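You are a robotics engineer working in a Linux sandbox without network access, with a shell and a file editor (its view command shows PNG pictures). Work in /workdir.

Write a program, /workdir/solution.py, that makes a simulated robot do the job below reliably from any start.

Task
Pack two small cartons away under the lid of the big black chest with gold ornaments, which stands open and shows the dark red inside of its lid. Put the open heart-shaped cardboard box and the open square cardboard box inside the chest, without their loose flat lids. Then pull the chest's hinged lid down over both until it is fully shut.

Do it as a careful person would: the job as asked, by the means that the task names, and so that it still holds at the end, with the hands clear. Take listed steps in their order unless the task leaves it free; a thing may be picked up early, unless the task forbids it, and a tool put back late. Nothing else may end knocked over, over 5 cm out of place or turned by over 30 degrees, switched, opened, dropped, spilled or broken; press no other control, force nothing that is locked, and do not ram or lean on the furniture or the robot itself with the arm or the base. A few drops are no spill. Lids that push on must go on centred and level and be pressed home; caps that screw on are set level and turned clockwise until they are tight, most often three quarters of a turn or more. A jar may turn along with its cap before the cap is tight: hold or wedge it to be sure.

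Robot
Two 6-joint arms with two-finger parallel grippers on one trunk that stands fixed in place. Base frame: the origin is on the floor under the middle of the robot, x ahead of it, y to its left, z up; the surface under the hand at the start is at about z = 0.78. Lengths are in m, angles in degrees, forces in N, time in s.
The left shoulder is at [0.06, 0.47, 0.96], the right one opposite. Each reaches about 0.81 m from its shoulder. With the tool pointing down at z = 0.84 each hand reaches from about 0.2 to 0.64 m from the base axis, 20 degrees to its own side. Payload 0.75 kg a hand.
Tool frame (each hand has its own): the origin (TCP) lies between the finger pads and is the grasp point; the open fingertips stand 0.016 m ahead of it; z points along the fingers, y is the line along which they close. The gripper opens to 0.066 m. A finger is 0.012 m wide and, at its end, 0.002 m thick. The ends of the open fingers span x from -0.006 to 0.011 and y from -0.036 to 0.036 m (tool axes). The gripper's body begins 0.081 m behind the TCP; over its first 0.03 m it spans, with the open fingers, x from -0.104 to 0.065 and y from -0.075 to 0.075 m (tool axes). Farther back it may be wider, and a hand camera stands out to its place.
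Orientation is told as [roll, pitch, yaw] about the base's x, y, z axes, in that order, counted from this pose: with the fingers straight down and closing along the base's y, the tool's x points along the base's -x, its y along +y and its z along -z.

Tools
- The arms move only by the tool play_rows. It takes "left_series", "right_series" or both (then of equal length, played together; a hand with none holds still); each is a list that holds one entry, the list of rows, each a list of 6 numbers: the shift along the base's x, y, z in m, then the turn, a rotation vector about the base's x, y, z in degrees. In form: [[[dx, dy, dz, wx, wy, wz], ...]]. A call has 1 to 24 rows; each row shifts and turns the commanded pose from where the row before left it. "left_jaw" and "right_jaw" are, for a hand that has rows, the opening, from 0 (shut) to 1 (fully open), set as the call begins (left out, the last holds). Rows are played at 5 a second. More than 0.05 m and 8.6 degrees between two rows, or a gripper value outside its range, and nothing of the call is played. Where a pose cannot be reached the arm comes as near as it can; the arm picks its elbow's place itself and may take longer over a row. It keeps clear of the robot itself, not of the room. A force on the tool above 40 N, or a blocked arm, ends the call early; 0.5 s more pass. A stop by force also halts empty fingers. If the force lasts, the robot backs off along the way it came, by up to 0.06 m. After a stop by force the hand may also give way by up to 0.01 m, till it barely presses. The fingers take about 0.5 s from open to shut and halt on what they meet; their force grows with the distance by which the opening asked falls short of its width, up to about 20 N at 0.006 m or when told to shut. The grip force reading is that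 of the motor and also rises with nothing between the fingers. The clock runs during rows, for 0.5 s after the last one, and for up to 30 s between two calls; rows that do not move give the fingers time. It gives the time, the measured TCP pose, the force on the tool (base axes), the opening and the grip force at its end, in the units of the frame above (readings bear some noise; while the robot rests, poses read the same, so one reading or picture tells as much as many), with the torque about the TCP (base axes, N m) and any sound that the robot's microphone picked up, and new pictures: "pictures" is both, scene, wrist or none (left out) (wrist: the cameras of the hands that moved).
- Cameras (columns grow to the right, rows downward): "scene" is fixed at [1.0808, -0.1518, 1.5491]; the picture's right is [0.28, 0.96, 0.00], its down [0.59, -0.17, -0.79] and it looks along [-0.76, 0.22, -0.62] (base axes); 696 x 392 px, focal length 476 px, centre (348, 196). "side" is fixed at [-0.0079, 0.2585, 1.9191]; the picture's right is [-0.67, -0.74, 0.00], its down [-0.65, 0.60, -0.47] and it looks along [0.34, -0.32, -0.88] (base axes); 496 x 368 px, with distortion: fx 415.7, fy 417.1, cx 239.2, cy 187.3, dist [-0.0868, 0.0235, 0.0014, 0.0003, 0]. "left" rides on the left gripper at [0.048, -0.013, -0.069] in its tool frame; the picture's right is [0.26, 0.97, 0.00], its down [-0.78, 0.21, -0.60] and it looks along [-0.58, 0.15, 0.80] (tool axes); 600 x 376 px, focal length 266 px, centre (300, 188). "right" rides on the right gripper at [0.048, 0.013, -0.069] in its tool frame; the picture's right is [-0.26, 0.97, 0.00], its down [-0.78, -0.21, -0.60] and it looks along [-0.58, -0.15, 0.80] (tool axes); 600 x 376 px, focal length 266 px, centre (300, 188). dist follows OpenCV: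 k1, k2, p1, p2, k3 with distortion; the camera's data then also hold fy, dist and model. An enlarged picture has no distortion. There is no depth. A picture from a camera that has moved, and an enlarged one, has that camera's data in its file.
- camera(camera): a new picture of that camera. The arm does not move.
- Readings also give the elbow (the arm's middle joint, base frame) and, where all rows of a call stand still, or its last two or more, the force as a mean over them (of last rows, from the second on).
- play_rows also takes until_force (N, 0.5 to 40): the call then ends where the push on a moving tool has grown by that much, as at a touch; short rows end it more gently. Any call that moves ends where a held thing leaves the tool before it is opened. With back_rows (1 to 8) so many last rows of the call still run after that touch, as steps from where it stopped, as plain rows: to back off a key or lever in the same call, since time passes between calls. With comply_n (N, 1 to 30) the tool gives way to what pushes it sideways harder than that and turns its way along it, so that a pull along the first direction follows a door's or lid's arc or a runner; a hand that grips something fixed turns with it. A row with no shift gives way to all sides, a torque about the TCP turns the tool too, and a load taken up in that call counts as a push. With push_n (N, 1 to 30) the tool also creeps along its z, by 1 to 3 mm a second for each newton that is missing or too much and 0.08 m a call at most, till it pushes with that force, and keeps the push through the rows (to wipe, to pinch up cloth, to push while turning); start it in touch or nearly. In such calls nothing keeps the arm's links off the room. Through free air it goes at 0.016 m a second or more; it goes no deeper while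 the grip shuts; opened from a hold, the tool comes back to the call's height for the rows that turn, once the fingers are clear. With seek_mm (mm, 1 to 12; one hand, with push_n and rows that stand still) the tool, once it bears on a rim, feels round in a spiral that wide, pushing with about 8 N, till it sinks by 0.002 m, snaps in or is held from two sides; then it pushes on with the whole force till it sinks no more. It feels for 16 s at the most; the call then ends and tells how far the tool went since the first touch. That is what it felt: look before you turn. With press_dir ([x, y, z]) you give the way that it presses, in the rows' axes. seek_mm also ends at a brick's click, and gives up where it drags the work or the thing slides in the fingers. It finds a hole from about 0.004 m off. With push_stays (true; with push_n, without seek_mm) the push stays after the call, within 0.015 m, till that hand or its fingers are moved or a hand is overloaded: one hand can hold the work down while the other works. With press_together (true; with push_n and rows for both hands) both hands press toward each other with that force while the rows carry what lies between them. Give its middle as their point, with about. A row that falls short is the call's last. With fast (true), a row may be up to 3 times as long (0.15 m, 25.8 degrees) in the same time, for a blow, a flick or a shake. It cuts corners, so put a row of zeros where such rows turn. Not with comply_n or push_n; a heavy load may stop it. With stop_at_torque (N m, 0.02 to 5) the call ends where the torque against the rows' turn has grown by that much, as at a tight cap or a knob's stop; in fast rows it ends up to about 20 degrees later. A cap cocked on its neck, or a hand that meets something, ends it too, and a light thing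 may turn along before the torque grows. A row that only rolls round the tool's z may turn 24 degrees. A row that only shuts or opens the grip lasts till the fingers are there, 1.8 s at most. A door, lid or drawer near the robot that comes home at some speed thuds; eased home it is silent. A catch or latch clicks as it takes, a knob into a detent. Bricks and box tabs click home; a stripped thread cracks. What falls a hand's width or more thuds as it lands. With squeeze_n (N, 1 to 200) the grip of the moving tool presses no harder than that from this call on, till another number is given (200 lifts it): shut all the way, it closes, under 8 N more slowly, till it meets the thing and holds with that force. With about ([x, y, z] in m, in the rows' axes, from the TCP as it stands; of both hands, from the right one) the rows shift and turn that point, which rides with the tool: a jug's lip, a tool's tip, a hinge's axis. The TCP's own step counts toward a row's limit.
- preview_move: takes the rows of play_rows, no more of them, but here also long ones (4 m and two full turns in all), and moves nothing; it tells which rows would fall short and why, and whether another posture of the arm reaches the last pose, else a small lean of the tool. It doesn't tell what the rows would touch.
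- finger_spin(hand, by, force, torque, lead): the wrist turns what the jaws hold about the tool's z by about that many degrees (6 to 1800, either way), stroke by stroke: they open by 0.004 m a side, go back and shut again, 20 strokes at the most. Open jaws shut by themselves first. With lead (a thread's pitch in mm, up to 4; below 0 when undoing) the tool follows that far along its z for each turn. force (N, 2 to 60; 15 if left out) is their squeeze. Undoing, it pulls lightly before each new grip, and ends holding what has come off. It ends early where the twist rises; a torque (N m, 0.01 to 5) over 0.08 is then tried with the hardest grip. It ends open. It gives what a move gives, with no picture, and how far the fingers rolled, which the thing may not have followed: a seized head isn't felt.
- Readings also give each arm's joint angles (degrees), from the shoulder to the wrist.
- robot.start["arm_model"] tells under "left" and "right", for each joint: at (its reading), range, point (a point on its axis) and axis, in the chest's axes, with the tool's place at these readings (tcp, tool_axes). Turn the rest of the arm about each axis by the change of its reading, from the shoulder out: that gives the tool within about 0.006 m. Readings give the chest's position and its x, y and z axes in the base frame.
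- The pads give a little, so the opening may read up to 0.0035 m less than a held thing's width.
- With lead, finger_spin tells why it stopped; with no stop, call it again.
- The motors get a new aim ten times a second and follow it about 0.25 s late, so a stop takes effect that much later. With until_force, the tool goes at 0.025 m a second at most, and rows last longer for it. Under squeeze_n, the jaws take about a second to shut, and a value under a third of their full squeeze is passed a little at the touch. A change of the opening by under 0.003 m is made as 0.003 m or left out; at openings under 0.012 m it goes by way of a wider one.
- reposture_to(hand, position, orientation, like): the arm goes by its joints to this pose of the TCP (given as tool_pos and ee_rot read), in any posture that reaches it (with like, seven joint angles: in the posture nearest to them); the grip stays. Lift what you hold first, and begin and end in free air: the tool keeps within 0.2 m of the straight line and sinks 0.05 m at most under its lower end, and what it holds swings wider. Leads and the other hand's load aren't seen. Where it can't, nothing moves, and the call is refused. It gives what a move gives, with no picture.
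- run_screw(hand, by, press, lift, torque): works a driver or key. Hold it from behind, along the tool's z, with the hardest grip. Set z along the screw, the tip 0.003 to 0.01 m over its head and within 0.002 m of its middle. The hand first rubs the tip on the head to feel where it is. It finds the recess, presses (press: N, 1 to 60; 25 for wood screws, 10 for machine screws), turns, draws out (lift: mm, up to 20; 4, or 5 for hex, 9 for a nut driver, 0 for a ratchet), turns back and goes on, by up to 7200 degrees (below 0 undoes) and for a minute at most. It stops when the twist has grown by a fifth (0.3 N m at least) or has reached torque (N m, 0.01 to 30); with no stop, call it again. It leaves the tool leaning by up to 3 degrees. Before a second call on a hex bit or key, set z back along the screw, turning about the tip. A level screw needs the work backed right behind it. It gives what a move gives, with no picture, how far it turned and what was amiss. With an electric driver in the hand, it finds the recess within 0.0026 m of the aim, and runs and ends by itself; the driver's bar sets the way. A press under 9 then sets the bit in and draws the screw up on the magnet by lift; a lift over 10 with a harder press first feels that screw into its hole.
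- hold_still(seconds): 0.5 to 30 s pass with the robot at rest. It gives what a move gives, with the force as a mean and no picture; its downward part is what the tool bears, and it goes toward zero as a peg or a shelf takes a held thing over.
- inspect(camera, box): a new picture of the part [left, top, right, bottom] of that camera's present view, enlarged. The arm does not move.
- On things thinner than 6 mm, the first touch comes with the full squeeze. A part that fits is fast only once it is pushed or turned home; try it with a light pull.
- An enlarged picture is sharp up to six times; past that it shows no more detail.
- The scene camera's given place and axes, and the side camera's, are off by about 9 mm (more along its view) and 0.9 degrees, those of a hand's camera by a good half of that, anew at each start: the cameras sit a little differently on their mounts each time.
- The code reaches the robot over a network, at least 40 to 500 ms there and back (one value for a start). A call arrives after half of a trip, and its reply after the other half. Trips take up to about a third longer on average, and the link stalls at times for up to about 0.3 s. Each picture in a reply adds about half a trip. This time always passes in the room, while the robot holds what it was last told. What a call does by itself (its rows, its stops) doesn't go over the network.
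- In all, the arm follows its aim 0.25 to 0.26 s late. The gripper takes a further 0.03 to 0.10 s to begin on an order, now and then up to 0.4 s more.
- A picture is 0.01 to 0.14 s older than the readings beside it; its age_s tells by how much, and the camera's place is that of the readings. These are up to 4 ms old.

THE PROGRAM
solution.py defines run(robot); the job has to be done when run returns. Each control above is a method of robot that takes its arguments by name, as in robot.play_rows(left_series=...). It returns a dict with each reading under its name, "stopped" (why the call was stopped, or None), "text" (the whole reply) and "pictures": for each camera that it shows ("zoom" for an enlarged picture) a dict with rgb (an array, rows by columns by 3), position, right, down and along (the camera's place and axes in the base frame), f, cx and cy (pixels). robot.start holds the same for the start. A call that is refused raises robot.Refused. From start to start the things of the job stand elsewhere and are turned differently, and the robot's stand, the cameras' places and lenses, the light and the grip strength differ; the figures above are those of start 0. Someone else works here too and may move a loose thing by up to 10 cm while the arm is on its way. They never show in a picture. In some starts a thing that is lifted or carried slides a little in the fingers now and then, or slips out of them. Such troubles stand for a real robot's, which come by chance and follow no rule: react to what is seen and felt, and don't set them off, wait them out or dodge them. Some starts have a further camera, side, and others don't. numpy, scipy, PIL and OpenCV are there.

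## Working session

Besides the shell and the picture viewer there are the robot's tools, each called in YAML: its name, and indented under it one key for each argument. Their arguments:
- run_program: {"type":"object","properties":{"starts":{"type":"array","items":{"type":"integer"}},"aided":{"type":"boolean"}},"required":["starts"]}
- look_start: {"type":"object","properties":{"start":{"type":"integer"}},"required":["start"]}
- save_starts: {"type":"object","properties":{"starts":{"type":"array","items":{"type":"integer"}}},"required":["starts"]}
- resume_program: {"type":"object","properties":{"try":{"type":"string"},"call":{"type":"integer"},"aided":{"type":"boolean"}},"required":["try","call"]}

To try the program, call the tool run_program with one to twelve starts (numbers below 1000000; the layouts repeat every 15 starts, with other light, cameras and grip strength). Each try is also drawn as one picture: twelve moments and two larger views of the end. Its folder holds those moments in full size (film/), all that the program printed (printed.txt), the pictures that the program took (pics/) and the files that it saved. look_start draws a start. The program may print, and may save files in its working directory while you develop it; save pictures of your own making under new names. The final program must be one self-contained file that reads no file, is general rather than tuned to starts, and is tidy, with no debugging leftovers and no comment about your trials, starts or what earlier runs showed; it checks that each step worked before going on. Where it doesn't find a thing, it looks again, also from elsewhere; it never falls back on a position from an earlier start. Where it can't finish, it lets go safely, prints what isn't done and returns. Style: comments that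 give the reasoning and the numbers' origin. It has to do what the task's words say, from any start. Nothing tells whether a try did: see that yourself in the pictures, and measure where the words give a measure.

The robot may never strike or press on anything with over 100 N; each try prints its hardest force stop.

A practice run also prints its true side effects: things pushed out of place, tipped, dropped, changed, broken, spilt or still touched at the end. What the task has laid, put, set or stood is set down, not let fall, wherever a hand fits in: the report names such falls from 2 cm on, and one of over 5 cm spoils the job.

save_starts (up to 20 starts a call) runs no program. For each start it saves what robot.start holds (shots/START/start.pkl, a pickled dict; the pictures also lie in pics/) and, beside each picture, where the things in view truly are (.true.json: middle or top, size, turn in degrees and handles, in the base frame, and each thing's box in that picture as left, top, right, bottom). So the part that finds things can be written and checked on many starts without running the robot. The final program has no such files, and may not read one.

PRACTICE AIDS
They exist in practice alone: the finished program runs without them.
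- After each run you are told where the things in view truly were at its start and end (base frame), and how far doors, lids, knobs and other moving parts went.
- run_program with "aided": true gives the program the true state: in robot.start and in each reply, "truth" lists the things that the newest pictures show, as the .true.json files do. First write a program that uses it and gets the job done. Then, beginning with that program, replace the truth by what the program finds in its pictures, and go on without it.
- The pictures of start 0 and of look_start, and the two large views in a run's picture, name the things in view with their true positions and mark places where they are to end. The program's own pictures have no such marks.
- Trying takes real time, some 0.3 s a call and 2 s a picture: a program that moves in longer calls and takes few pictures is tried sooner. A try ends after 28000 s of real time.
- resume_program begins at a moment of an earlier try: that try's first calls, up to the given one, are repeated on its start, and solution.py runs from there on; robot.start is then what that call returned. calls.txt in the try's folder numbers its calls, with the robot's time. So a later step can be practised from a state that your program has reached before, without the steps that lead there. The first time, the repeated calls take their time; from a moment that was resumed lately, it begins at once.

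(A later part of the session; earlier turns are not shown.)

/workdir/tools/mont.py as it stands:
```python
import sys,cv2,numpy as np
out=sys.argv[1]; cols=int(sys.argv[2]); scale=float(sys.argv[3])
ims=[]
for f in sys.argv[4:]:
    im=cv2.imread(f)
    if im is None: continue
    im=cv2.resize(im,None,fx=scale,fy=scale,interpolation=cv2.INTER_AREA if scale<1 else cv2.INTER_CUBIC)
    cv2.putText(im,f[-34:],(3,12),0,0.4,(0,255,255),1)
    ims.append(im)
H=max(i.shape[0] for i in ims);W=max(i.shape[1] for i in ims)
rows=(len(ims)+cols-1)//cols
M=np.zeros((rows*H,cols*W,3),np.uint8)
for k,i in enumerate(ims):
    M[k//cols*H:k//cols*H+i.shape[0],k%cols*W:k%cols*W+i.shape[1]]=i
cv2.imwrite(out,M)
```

View /workdir/out/m1.png

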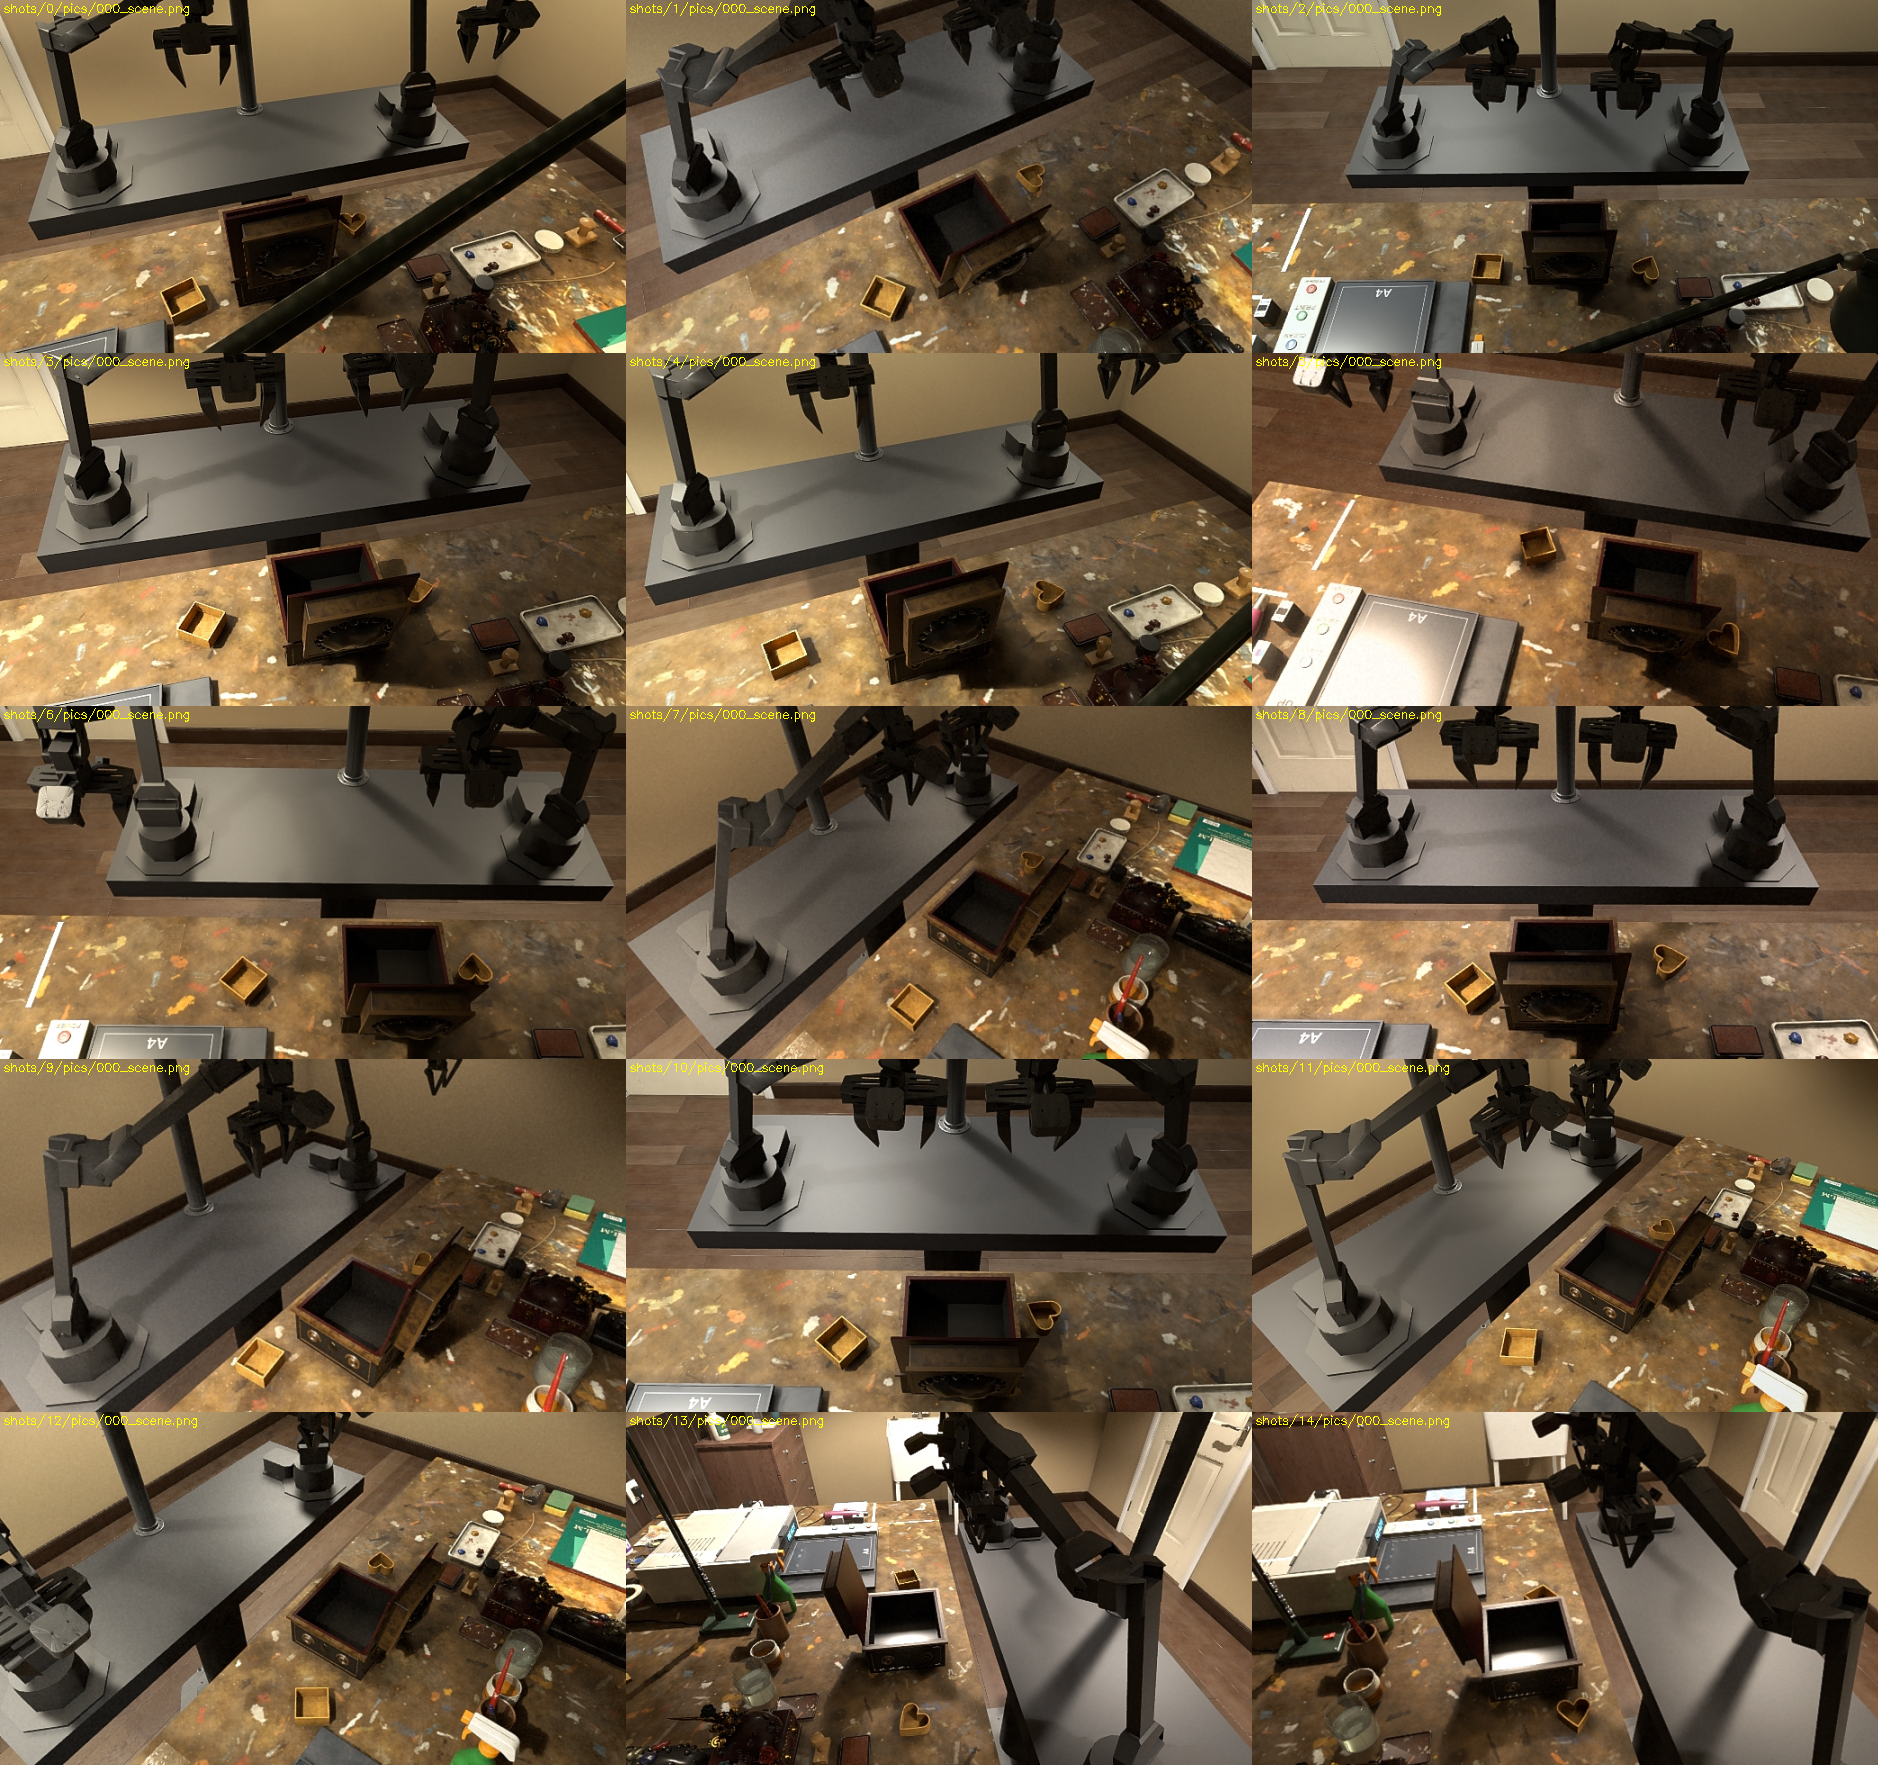

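View /workdir/out/m2.png

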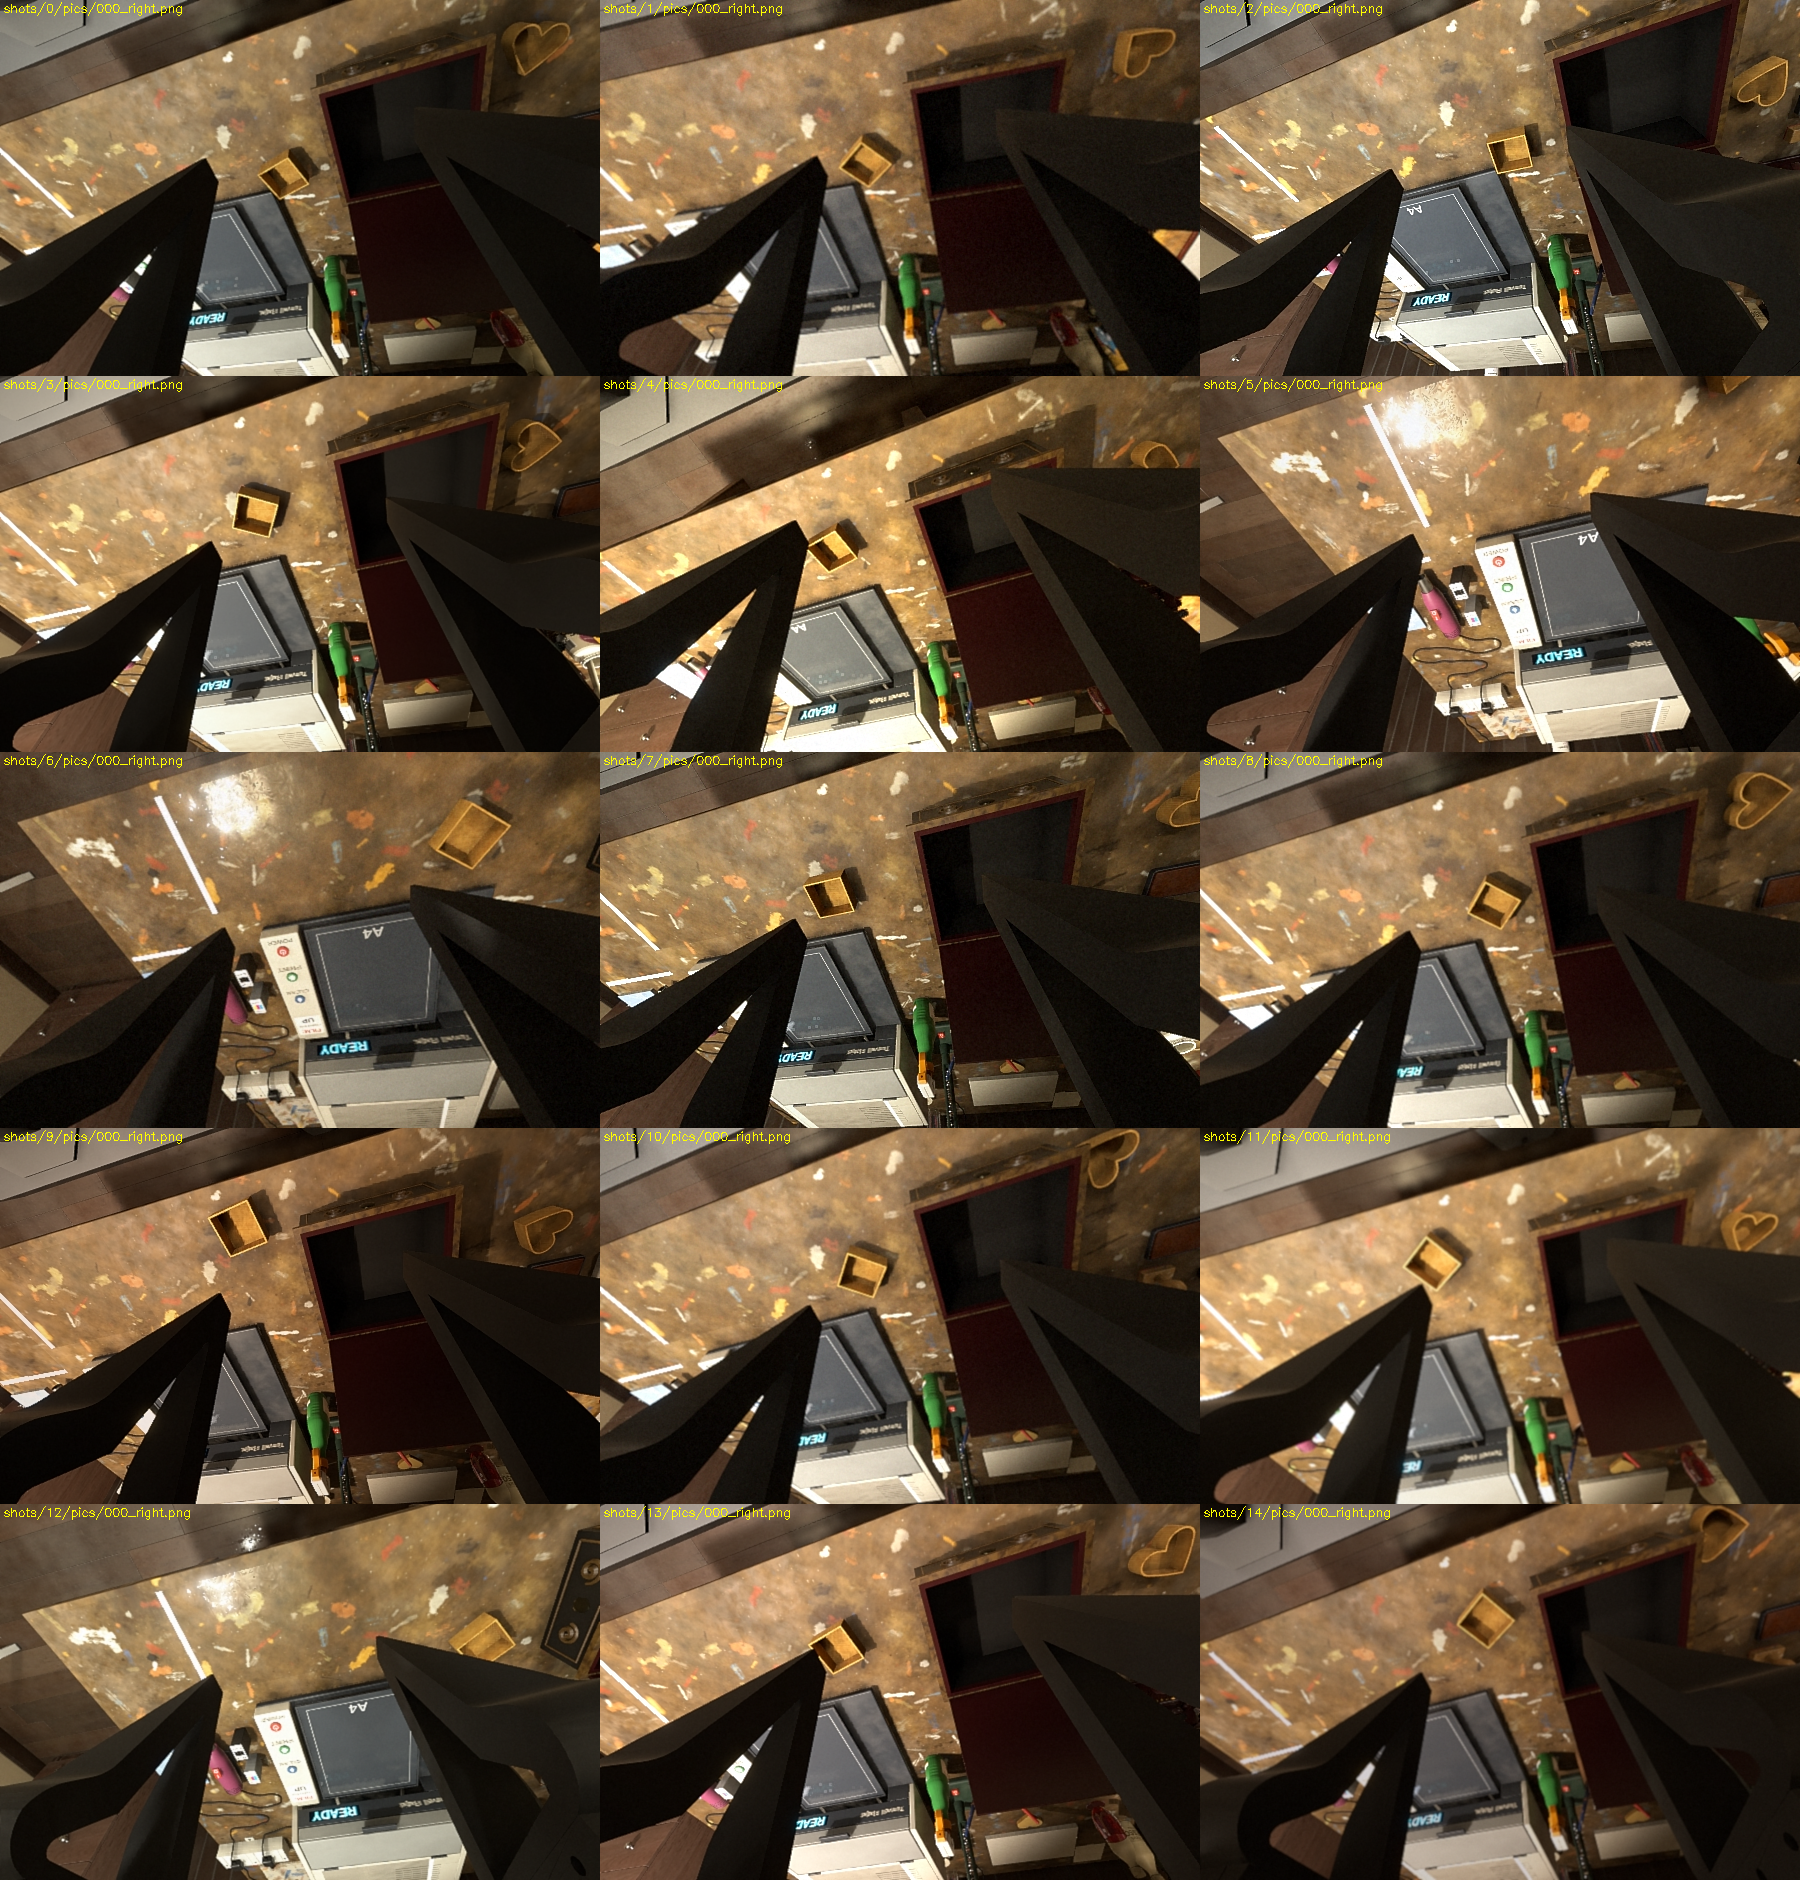

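```bash
cd /workdir; cat > solution.py <<'E'
import numpy as np, pickle
def proj(p,X):
    d=np.array(X)-p['position']
    z=d@p['along']
    return p['cx']+p['f']*(d@p['right'])/z, p['cy']+p['f']*(d@p['down'])/z, p['f']/z
def run(robot):
    s=robot.start
    print(s.keys())
    T={t['name']:t for t in s['truth'] if 'centre' in t} if isinstance(s['truth'],list) else s['truth']
    print(s['truth'])
    log=[]
    for cam in ('scene','side'):
        p=s['pictures'][cam]
        for X,r in ((np.array(T['black chest']['centre'])+[0.05,0,0.08],0.2),(T['heart box']['centre'],0.06),(T['square box']['centre'],0.06),(np.array(s['right_tool_pos'])+[0,0,0.08],0.14)):
            u,v,k=proj(p,X)
            H,W=p['rgb'].shape[:2]
            box=[int(max(0,u-r*k)),int(max(0,v-r*k)),int(min(W,u+r*k)),int(min(H,v+r*k))]
            try:
                o=robot.inspect(camera=cam,box=box)
                z=o['pictures']['zoom']
                print(cam,box,z['rgb'].shape,{a:b for a,b in z.items() if a!='rgb'},o['time'] if 'time' in o else None)
                log.append(o)
            except robot.Refused as e: print('refused',e)
    print(o['text'])
    pickle.dump(log,open('log.pkl','wb'))
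E
```

```text
(no output)
```

run_program:
  starts: [9,13]
  aided: true

```text
start 9: the program ran to its end; ended at 2 s after 8 calls; force stops 0; side effects: none; picture: runs/002_start9/film.png
truly, at the start (base frame, m): heart box middle [0.435, 0.223, 0.794], turned -28.0 degrees; black chest top [0.42, -0.05, 0.786], turned -90.0 degrees; square box middle [0.311, -0.255, 0.797], turned -82.0 degrees; black chest lid middle [0.558, -0.05, 0.973], turned to 100.0 degrees (shut 0.0, open 100.0); black chest middle [0.42, -0.05, 0.83], turned -90.0 degrees
truly, at the end (base frame, m): heart box middle [0.435, 0.223, 0.794], turned -28.0 degrees; black chest top [0.42, -0.05, 0.786], turned -90.0 degrees; square box middle [0.311, -0.255, 0.797], turned -82.0 degrees; black chest lid middle [0.558, -0.05, 0.973], turned to 100.0 degrees (shut 0.0, open 100.0); black chest middle [0.42, -0.05, 0.83], turned -90.0 degrees
truly, parts that move: black chest lid turns from 0 (shut) to 100 (open) degrees: 100 at the start, 100 to 100 on the way, 100 at the end
 [0.518, -0.05, 0.88], 'now': 100.0, 'shut_open': [0.0, 100.0]}, {'name': 'black chest', 'centre': [0.42, -0.05, 0.83], 'size': [0.222, 0.212, 0.1], 'yaw': -90.0, 'tilt': 0, 'foot_top_z': [0.78, 0.88]}]
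scene [310, 159, 527, 376] (392, 696, 3) {'position': array([ 0.7205, -0.5718,  1.4908]), 'right': array([0.7796, 0.6263, 0.    ]), 'down': array([ 0.3713, -0.4622, -0.8053]), 'along': array([-0.5044,  0.6278, -0.5929]), 'f': 782.4, 'cx': 220.6, 'cy': 66.8, 'age_s': 0.055} None
scene [436, 207, 485, 256] (392, 696, 3) {'position': array([ 0.7205, -0.5718,  1.4908]), 'right': array([0.7796, 0.6263, 0.    ]), 'down': array([ 0.3713, -0.4622, -0.8053]), 'along': array([-0.5044,  0.6278, -0.5929]), 'f': 3464.9, 'cx': -552.0, 'cy': -88.0, 'age_s': 0.045} None
scene [252, 302, 315, 365] (392, 696, 3) {'position': array([ 0.7205, -0.5718,  1.4908]), 'right': array([0.7796, 0.6263, 0.    ]), 'down': array([ 0.3713, -0.4622, -0.8053]), 'along': array([-0.5044,  0.6278, -0.5929]), 'f': 2695.0, 'cx': 749.3, 'cy': -659.6, 'age_s': 0.024} None
scene [205, 0, 391, 162] (392, 696, 3) {'position': array([ 0.7205, -0.5718,  1.4908]), 'right': array([0.7796, 0.6263, 0.    ]), 'down': array([ 0.3713, -0.4622, -0.8053]), 'along': array([-0.5044,  0.6278, -0.5929]), 'f': 1048.0, 'cx': 469.0, 'cy': 474.3, 'age_s': 0.047} None
side [215, 101, 404, 290] (369, 496, 3) {'position': array([-0.3498, -0.4732,  1.2655]), 'right': array([ 0.5975, -0.8018,  0.    ]), 'down': array([-0.2775, -0.2068, -0.9382]), 'along': array([ 0.7523,  0.5606, -0.3461]), 'f': 887.8, 'cx': 110.0, 'cy': 168.5, 'age_s': 0.03} None
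side [179, 195, 227, 243] (369, 496, 3) {'position': array([-0.3498, -0.4732,  1.2655]), 'right': array([ 0.5975, -0.8018,  0.    ]), 'down': array([-0.2775, -0.2068, -0.9382]), 'along': array([ 0.7523,  0.5606, -0.3461]), 'f': 3538.5, 'cx': 527.1, 'cy': -59.2, 'age_s': 0.043} None
side [333, 276, 403, 346] (369, 496, 3) {'position': array([-0.3498, -0.4732,  1.2655]), 'right': array([ 0.5975, -0.8018,  0.    ]), 'down': array([-0.2775, -0.2068, -0.9382]), 'along': array([ 0.7523,  0.5606, -0.3461]), 'f': 2347.7, 'cx': -419.3, 'cy': -453.9, 'age_s': 0.033} None
side [200, 0, 395, 120] (369, 496, 3) {'position': array([-0.3498, -0.4732,  1.2655]), 'right': array([ 0.5975, -0.8018,  0.    ]), 'down': array([-0.2775, -0.2068, -0.9382]), 'along': array([ 0.7523,  0.5606, -0.3461]), 'f': 1143.3, 'cx': 98.9, 'cy': 497.2, 'age_s': 0.056} None
2.49 times; it has an f, cx and cy of its own

start 13: the program ran to its end; ended at 2 s after 8 calls; force stops 0; side effects: none; picture: runs/002_start13/film.png
truly, at the start (base frame, m): heart box middle [0.418, 0.266, 0.794], turned 129.0 degrees; black chest top [0.42, 0.0, 0.786], turned -90.0 degrees; square box middle [0.406, -0.274, 0.797], turned -168.0 degrees; black chest lid middle [0.558, 0.0, 0.973], turned to 100.0 degrees (shut 0.0, open 100.0); black chest middle [0.42, 0.0, 0.83], turned -90.0 degrees
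truly, at the end (base frame, m): heart box middle [0.418, 0.266, 0.794], turned 129.0 degrees; black chest top [0.42, 0.0, 0.786], turned -90.0 degrees; square box middle [0.406, -0.274, 0.797], turned -168.0 degrees; black chest lid middle [0.558, 0.0, 0.973], turned to 100.0 degrees (shut 0.0, open 100.0); black chest middle [0.42, 0.0, 0.83], turned -90.0 degrees
truly, parts that move: black chest lid turns from 0 (shut) to 100 (open) degrees: 100 at the start, 100 to 100 on the way, 100 at the end
 [0.518, 0.0, 0.88], 'now': 100.0, 'shut_open': [0.0, 100.0]}, {'name': 'black chest', 'centre': [0.42, 0.0, 0.83], 'size': [0.222, 0.212, 0.1], 'yaw': -90.0, 'tilt': 0, 'foot_top_z': [0.78, 0.88]}]
scene [212, 130, 378, 296] (392, 696, 3) {'position': array([0.4138, 0.7114, 1.5182]), 'right': array([-0.995 ,  0.0995,  0.    ]), 'down': array([ 0.0616,  0.6161, -0.7852]), 'along': array([-0.0781, -0.7813, -0.6192]), 'f': 909.5, 'cx': 473.2, 'cy': 155.9, 'age_s': 0.105} None
scene [295, 309, 353, 367] (392, 696, 3) {'position': array([0.4138, 0.7114, 1.5182]), 'right': array([-0.995 ,  0.0995,  0.    ]), 'down': array([ 0.0616,  0.6161, -0.7852]), 'along': array([-0.0781, -0.7813, -0.6192]), 'f': 2603.0, 'cx': 510.2, 'cy': -763.7, 'age_s': 0.099} None
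scene [300, 163, 338, 201] (392, 696, 3) {'position': array([0.4138, 0.7114, 1.5182]), 'right': array([-0.995 ,  0.0995,  0.    ]), 'down': array([ 0.0616,  0.6161, -0.7852]), 'along': array([-0.0781, -0.7813, -0.6192]), 'f': 3973.0, 'cx': 647.2, 'cy': 340.4, 'age_s': 0.073} None
scene [310, 0, 443, 116] (392, 696, 3) {'position': array([0.4138, 0.7114, 1.5182]), 'right': array([-0.995 ,  0.0995,  0.    ]), 'down': array([ 0.0616,  0.6161, -0.7852]), 'along': array([-0.0781, -0.7813, -0.6192]), 'f': 1301.5, 'cx': 251.7, 'cy': 662.3, 'age_s': 0.103} None
side [210, 164, 317, 271] (369, 496, 3) {'position': array([-0.6449, -1.2338,  1.4212]), 'right': array([ 0.7779, -0.6284,  0.    ]), 'down': array([-0.145 , -0.1795, -0.973 ]), 'along': array([ 0.6114,  0.7569, -0.2307]), 'f': 1604.1, 'cx': 163.9, 'cy': 80.1, 'age_s': 0.081} None
side [196, 217, 225, 246] (369, 496, 3) {'position': array([-0.6449, -1.2338,  1.4212]), 'right': array([ 0.7779, -0.6284,  0.    ]), 'down': array([-0.145 , -0.1795, -0.973 ]), 'along': array([ 0.6114,  0.7569, -0.2307]), 'f': 5911.9, 'cx': 612.9, 'cy': -375.5, 'age_s': 0.065} None
side [286, 255, 323, 292] (369, 496, 3) {'position': array([-0.6449, -1.2338,  1.4212]), 'right': array([ 0.7779, -0.6284,  0.    ]), 'down': array([-0.145 , -0.1795, -0.973 ]), 'along': array([ 0.6114,  0.7569, -0.2307]), 'f': 4590.5, 'cx': -398.8, 'cy': -666.4, 'age_s': 0.095} None
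side [195, 85, 285, 175] (369, 496, 3) {'position': array([-0.6449, -1.2338,  1.4212]), 'right': array([ 0.7779, -0.6284,  0.    ]), 'down': array([-0.145 , -0.1795, -0.973 ]), 'along': array([ 0.6114,  0.7569, -0.2307]), 'f': 1901.0, 'cx': 244.7, 'cy': 418.7, 'age_s': 0.126} None
4.08 times; it has an f, cx and cy of its own
```

```bash
cd /workdir; ls -R runs/002_start9; cat runs/002_start9/calls.txt; python3 tools/mont.py out/m1.png 2 1.3 runs/002_start9/pics/00[1234]_zoom.png runs/002_start13/pics/00[14]_zoom.png runs/002_start9/pics/00[58]_zoom.png
```

```text
runs/002_start9:
calls.txt
film
film.png
log.pkl
pics
printed.txt
solution.py

runs/002_start9/film:
00_0s.png
01_0s.png
02_0s.png
03_0s.png
04_0s.png
05_0s.png
06_2s.png
07_2s.png
08_2s.png
09_2s.png
10_2s.png
11_2s.png

runs/002_start9/pics:
000_left.json
000_left.png
000_right.json
000_right.png
000_scene.json
000_scene.png
000_side.json
000_side.png
001_zoom.json
001_zoom.png
002_zoom.json
002_zoom.png
003_zoom.json
003_zoom.png
004_zoom.json
004_zoom.png
005_zoom.json
005_zoom.png
006_zoom.json
006_zoom.png
007_zoom.json
007_zoom.png
008_zoom.json
008_zoom.png
1 0.1 s inspect
2 0.3 s inspect
3 0.5 s inspect
4 0.7 s inspect
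5 0.8 s inspect
6 1.0 s inspect
7 1.2 s inspect
8 1.4 s inspect
```

View /workdir/out/m1.png

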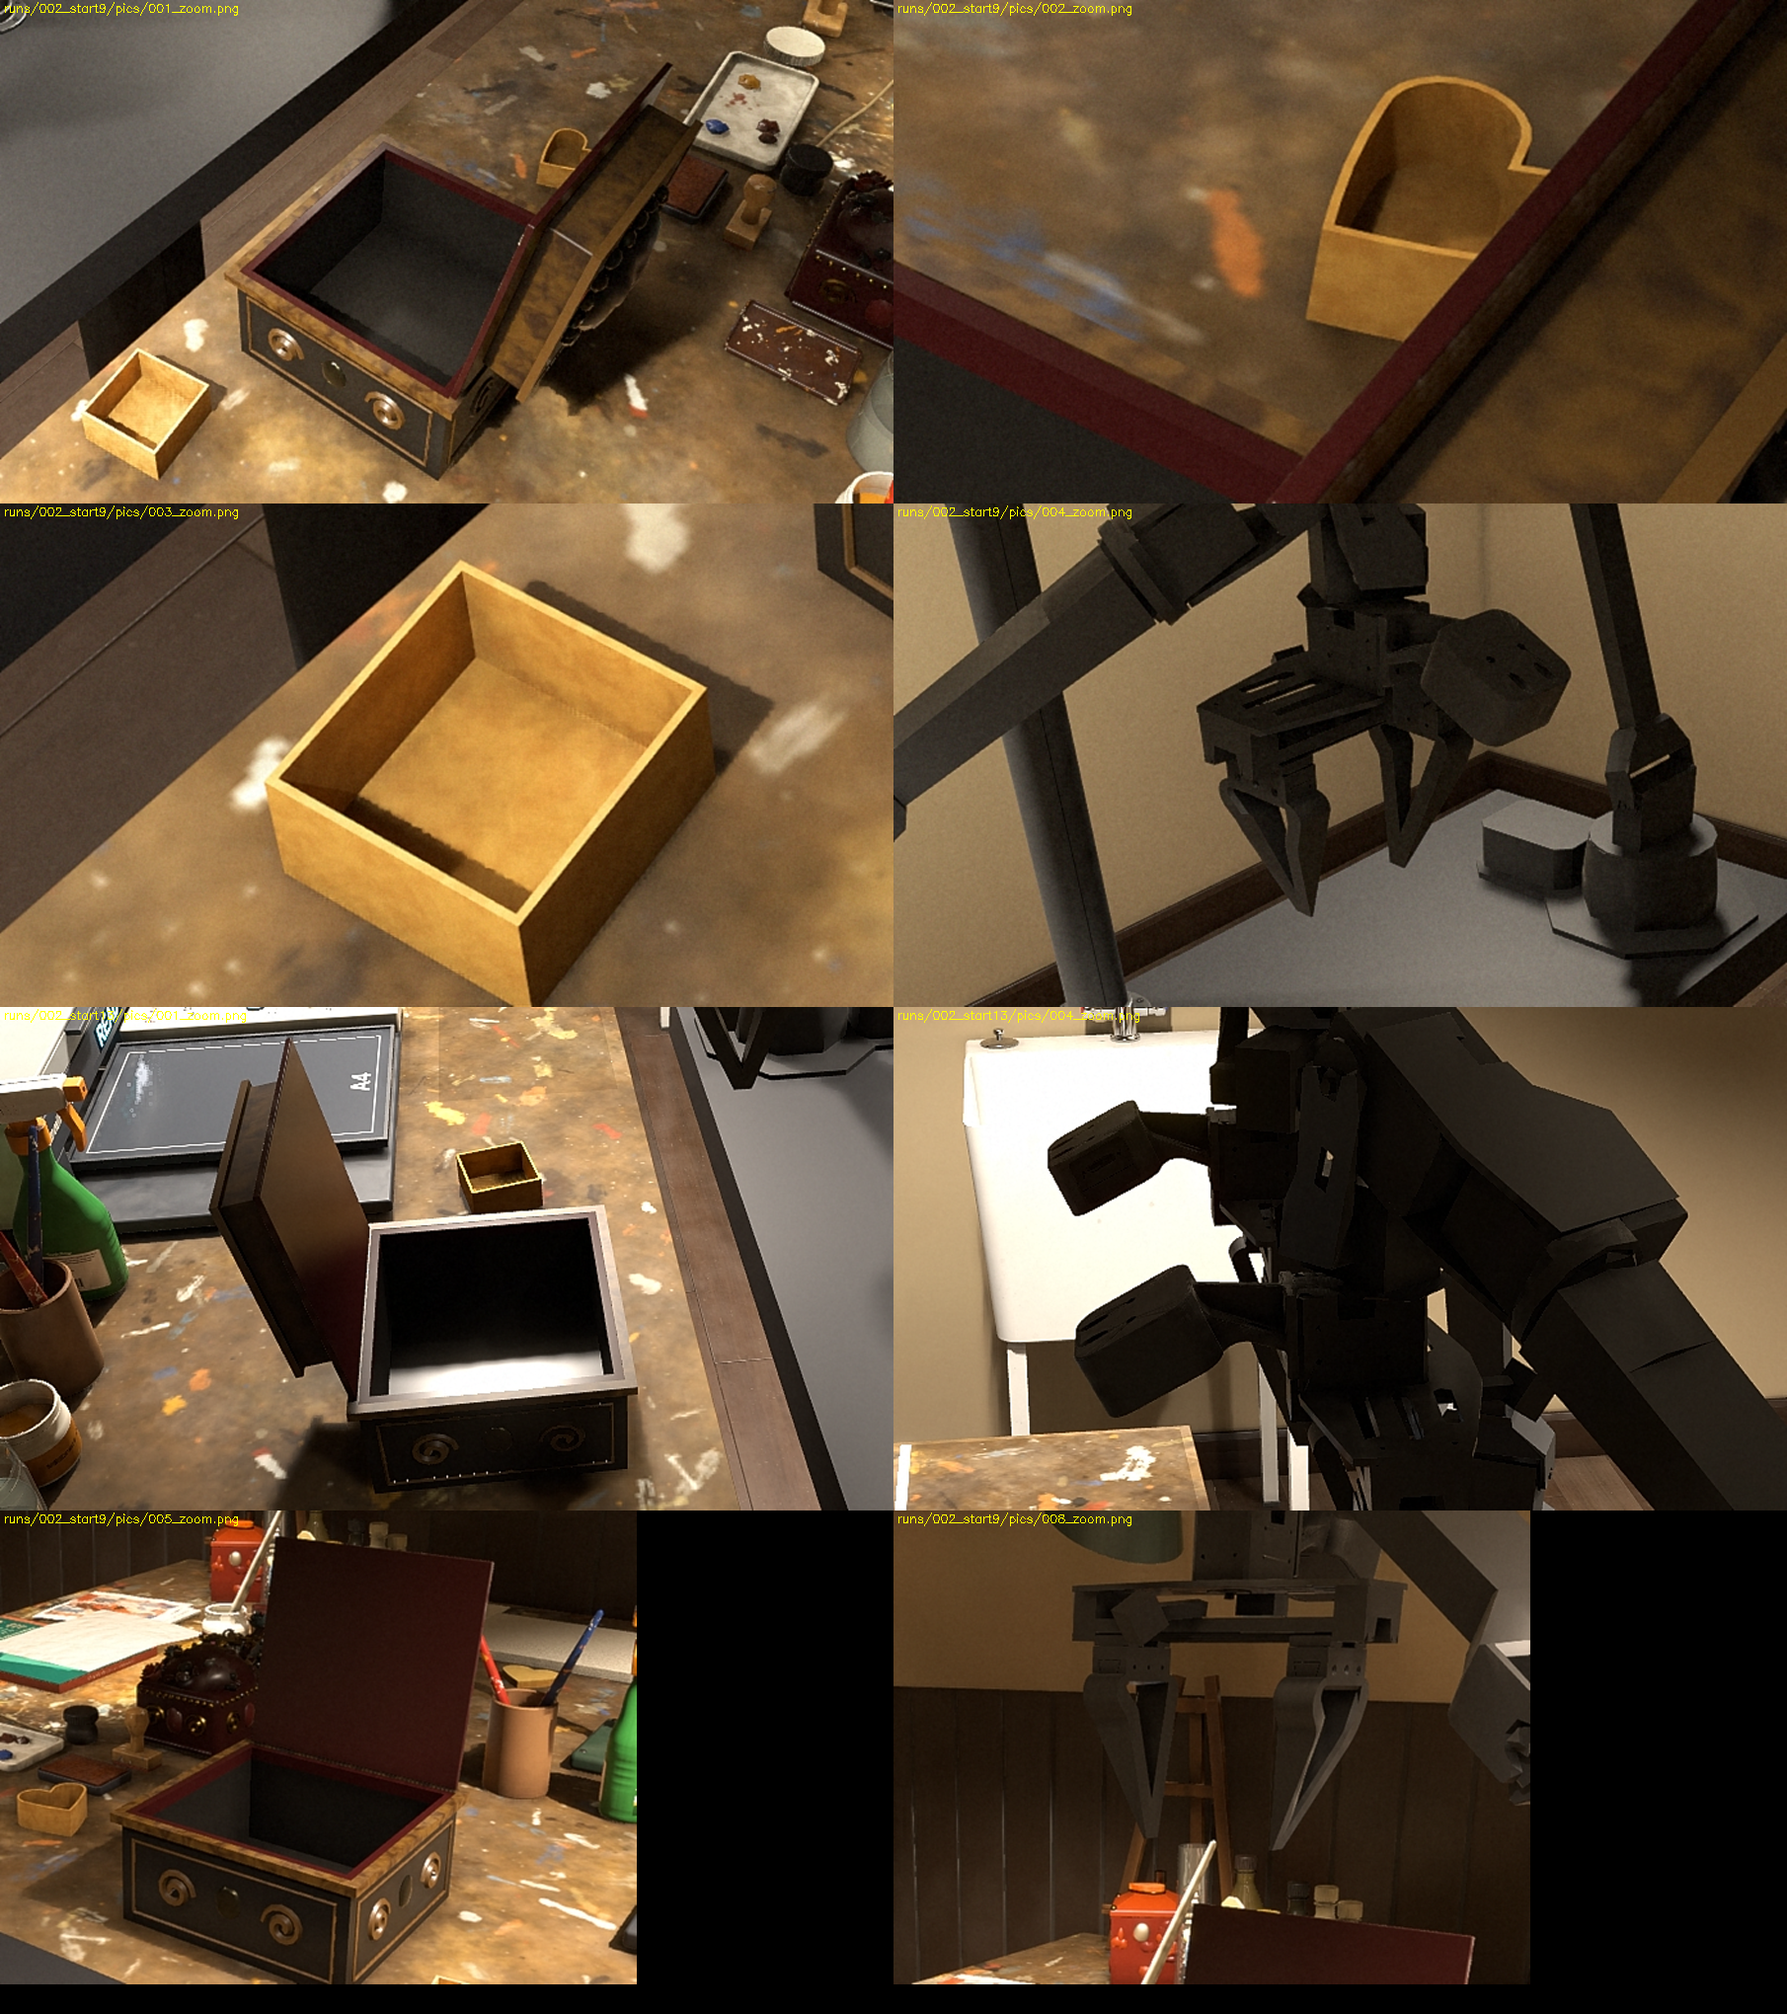

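```bash
cd /workdir; cat > devlib.py <<'E'
import numpy as np, pickle
from scipy.spatial.transform import Rotation as Rot
R0=np.diag([-1.,1,-1])
def rot(v): return Rot.from_rotvec(np.radians(v)).as_matrix()
def rpy(a): return Rot.from_euler('xyz',a,degrees=True).as_matrix()@R0
def rv(R): return np.degrees(Rot.from_matrix(R).as_rotvec())
class Log:
    def __init__(s,robot):
        s.r=robot; s.log=[('start',{},robot.start)]; s.last=dict(robot.start); s.Refused=robot.Refused; s.start=robot.start
    def __getattr__(s,n):
        f=getattr(s.r,n)
        def g(**k):
            o=f(**k); s.log.append((n,k,o)); s.last.update(o); return o
        return g
    def save(s): pickle.dump(s.log,open('log.pkl','wb'))
def pose(L,h): return np.array(L.last[h+'_tool_pos']),rpy(L.last[h+'_ee_rot'])
def go(L,h,p,R,step=0.03,ang=7,frm=None,still=2,**k):
    p0,Ra=frm or pose(L,h)
    d=np.array(p)-p0; w=rv(R@Ra.T)
    n=int(max(1,np.ceil(np.linalg.norm(d)/step),np.ceil(np.linalg.norm(w)/ang)))
    rows=[list(map(float,np.r_[d,w]/n))]*n+[[0.]*6]*still
    while rows:
        kk=dict(k)
        if len(rows)>24: kk.pop('pictures',None)
        o=L.play_rows(**{h+'_series':[rows[:24]]},**kk); rows=rows[24:]
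        if o['stopped']: break
    q,Rq=pose(L,h)
    print(len(L.log)-1,h,'to',np.round(p,3),'err mm',np.round((q-p)*1000,1),'deg',np.round(rv(Rq@R.T),1),'F',o[h+'_contact_force'],'q',o[h+'_joint angles'],'w',o[h+'_gripper_width'],o['stopped'])
    return o
def truth(o): return {t['name']:t for t in o['truth'] if 'centre' in t}
E
cat > solution.py <<'E'
import sys; sys.path.insert(0,'/workdir')
from devlib import *
def run(robot):
    L=Log(robot); T=truth(robot.start)
    c=np.array(T['black chest']['centre'])
    try:
      for h,s,name in (('right',-1,'square box'),('left',1,'heart box')):
        o_='left' if h=='right' else 'right'
        go(L,o_,[0.3,-s*0.47,1.15],rpy([0,0,0]))
        b=np.array(T[name]['centre'])
        cmd=pose(L,h)
        for p,a in (([c[0]-0.13,c[1]+s*0.15,1.12],[0,0,-s*30]),([c[0]-0.10,c[1]+s*0.10,1.05],[0,0,-s*45]),([c[0]-0.06,c[1]+s*0.08,0.98],[0,0,-s*50]),
                    ([c[0]-0.06,c[1]+s*0.06,0.95],[-s*10,0,0]),([c[0]-0.03,c[1]+s*0.08,0.95],[0,-10,-s*90]),([c[0]-0.03,c[1]+s*0.2,1.0],[0,0,-s*90]),
                    ([b[0]-0.03,b[1]+s*0.03,1.0],[0,0,-s*40]),([b[0],b[1],0.93],[0,0,-s*40]),([b[0],b[1],0.87],[0,0,-s*40]),([b[0]-0.05,b[1]+s*0.05,1.1],[0,0,-s*40])):
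            o=go(L,h,p,rpy(a),frm=cmd,pictures='wrist'); cmd=(np.array(p),rpy(a))
        print(o['text'])
    finally: L.save()
E
```

```text
(no output)
```

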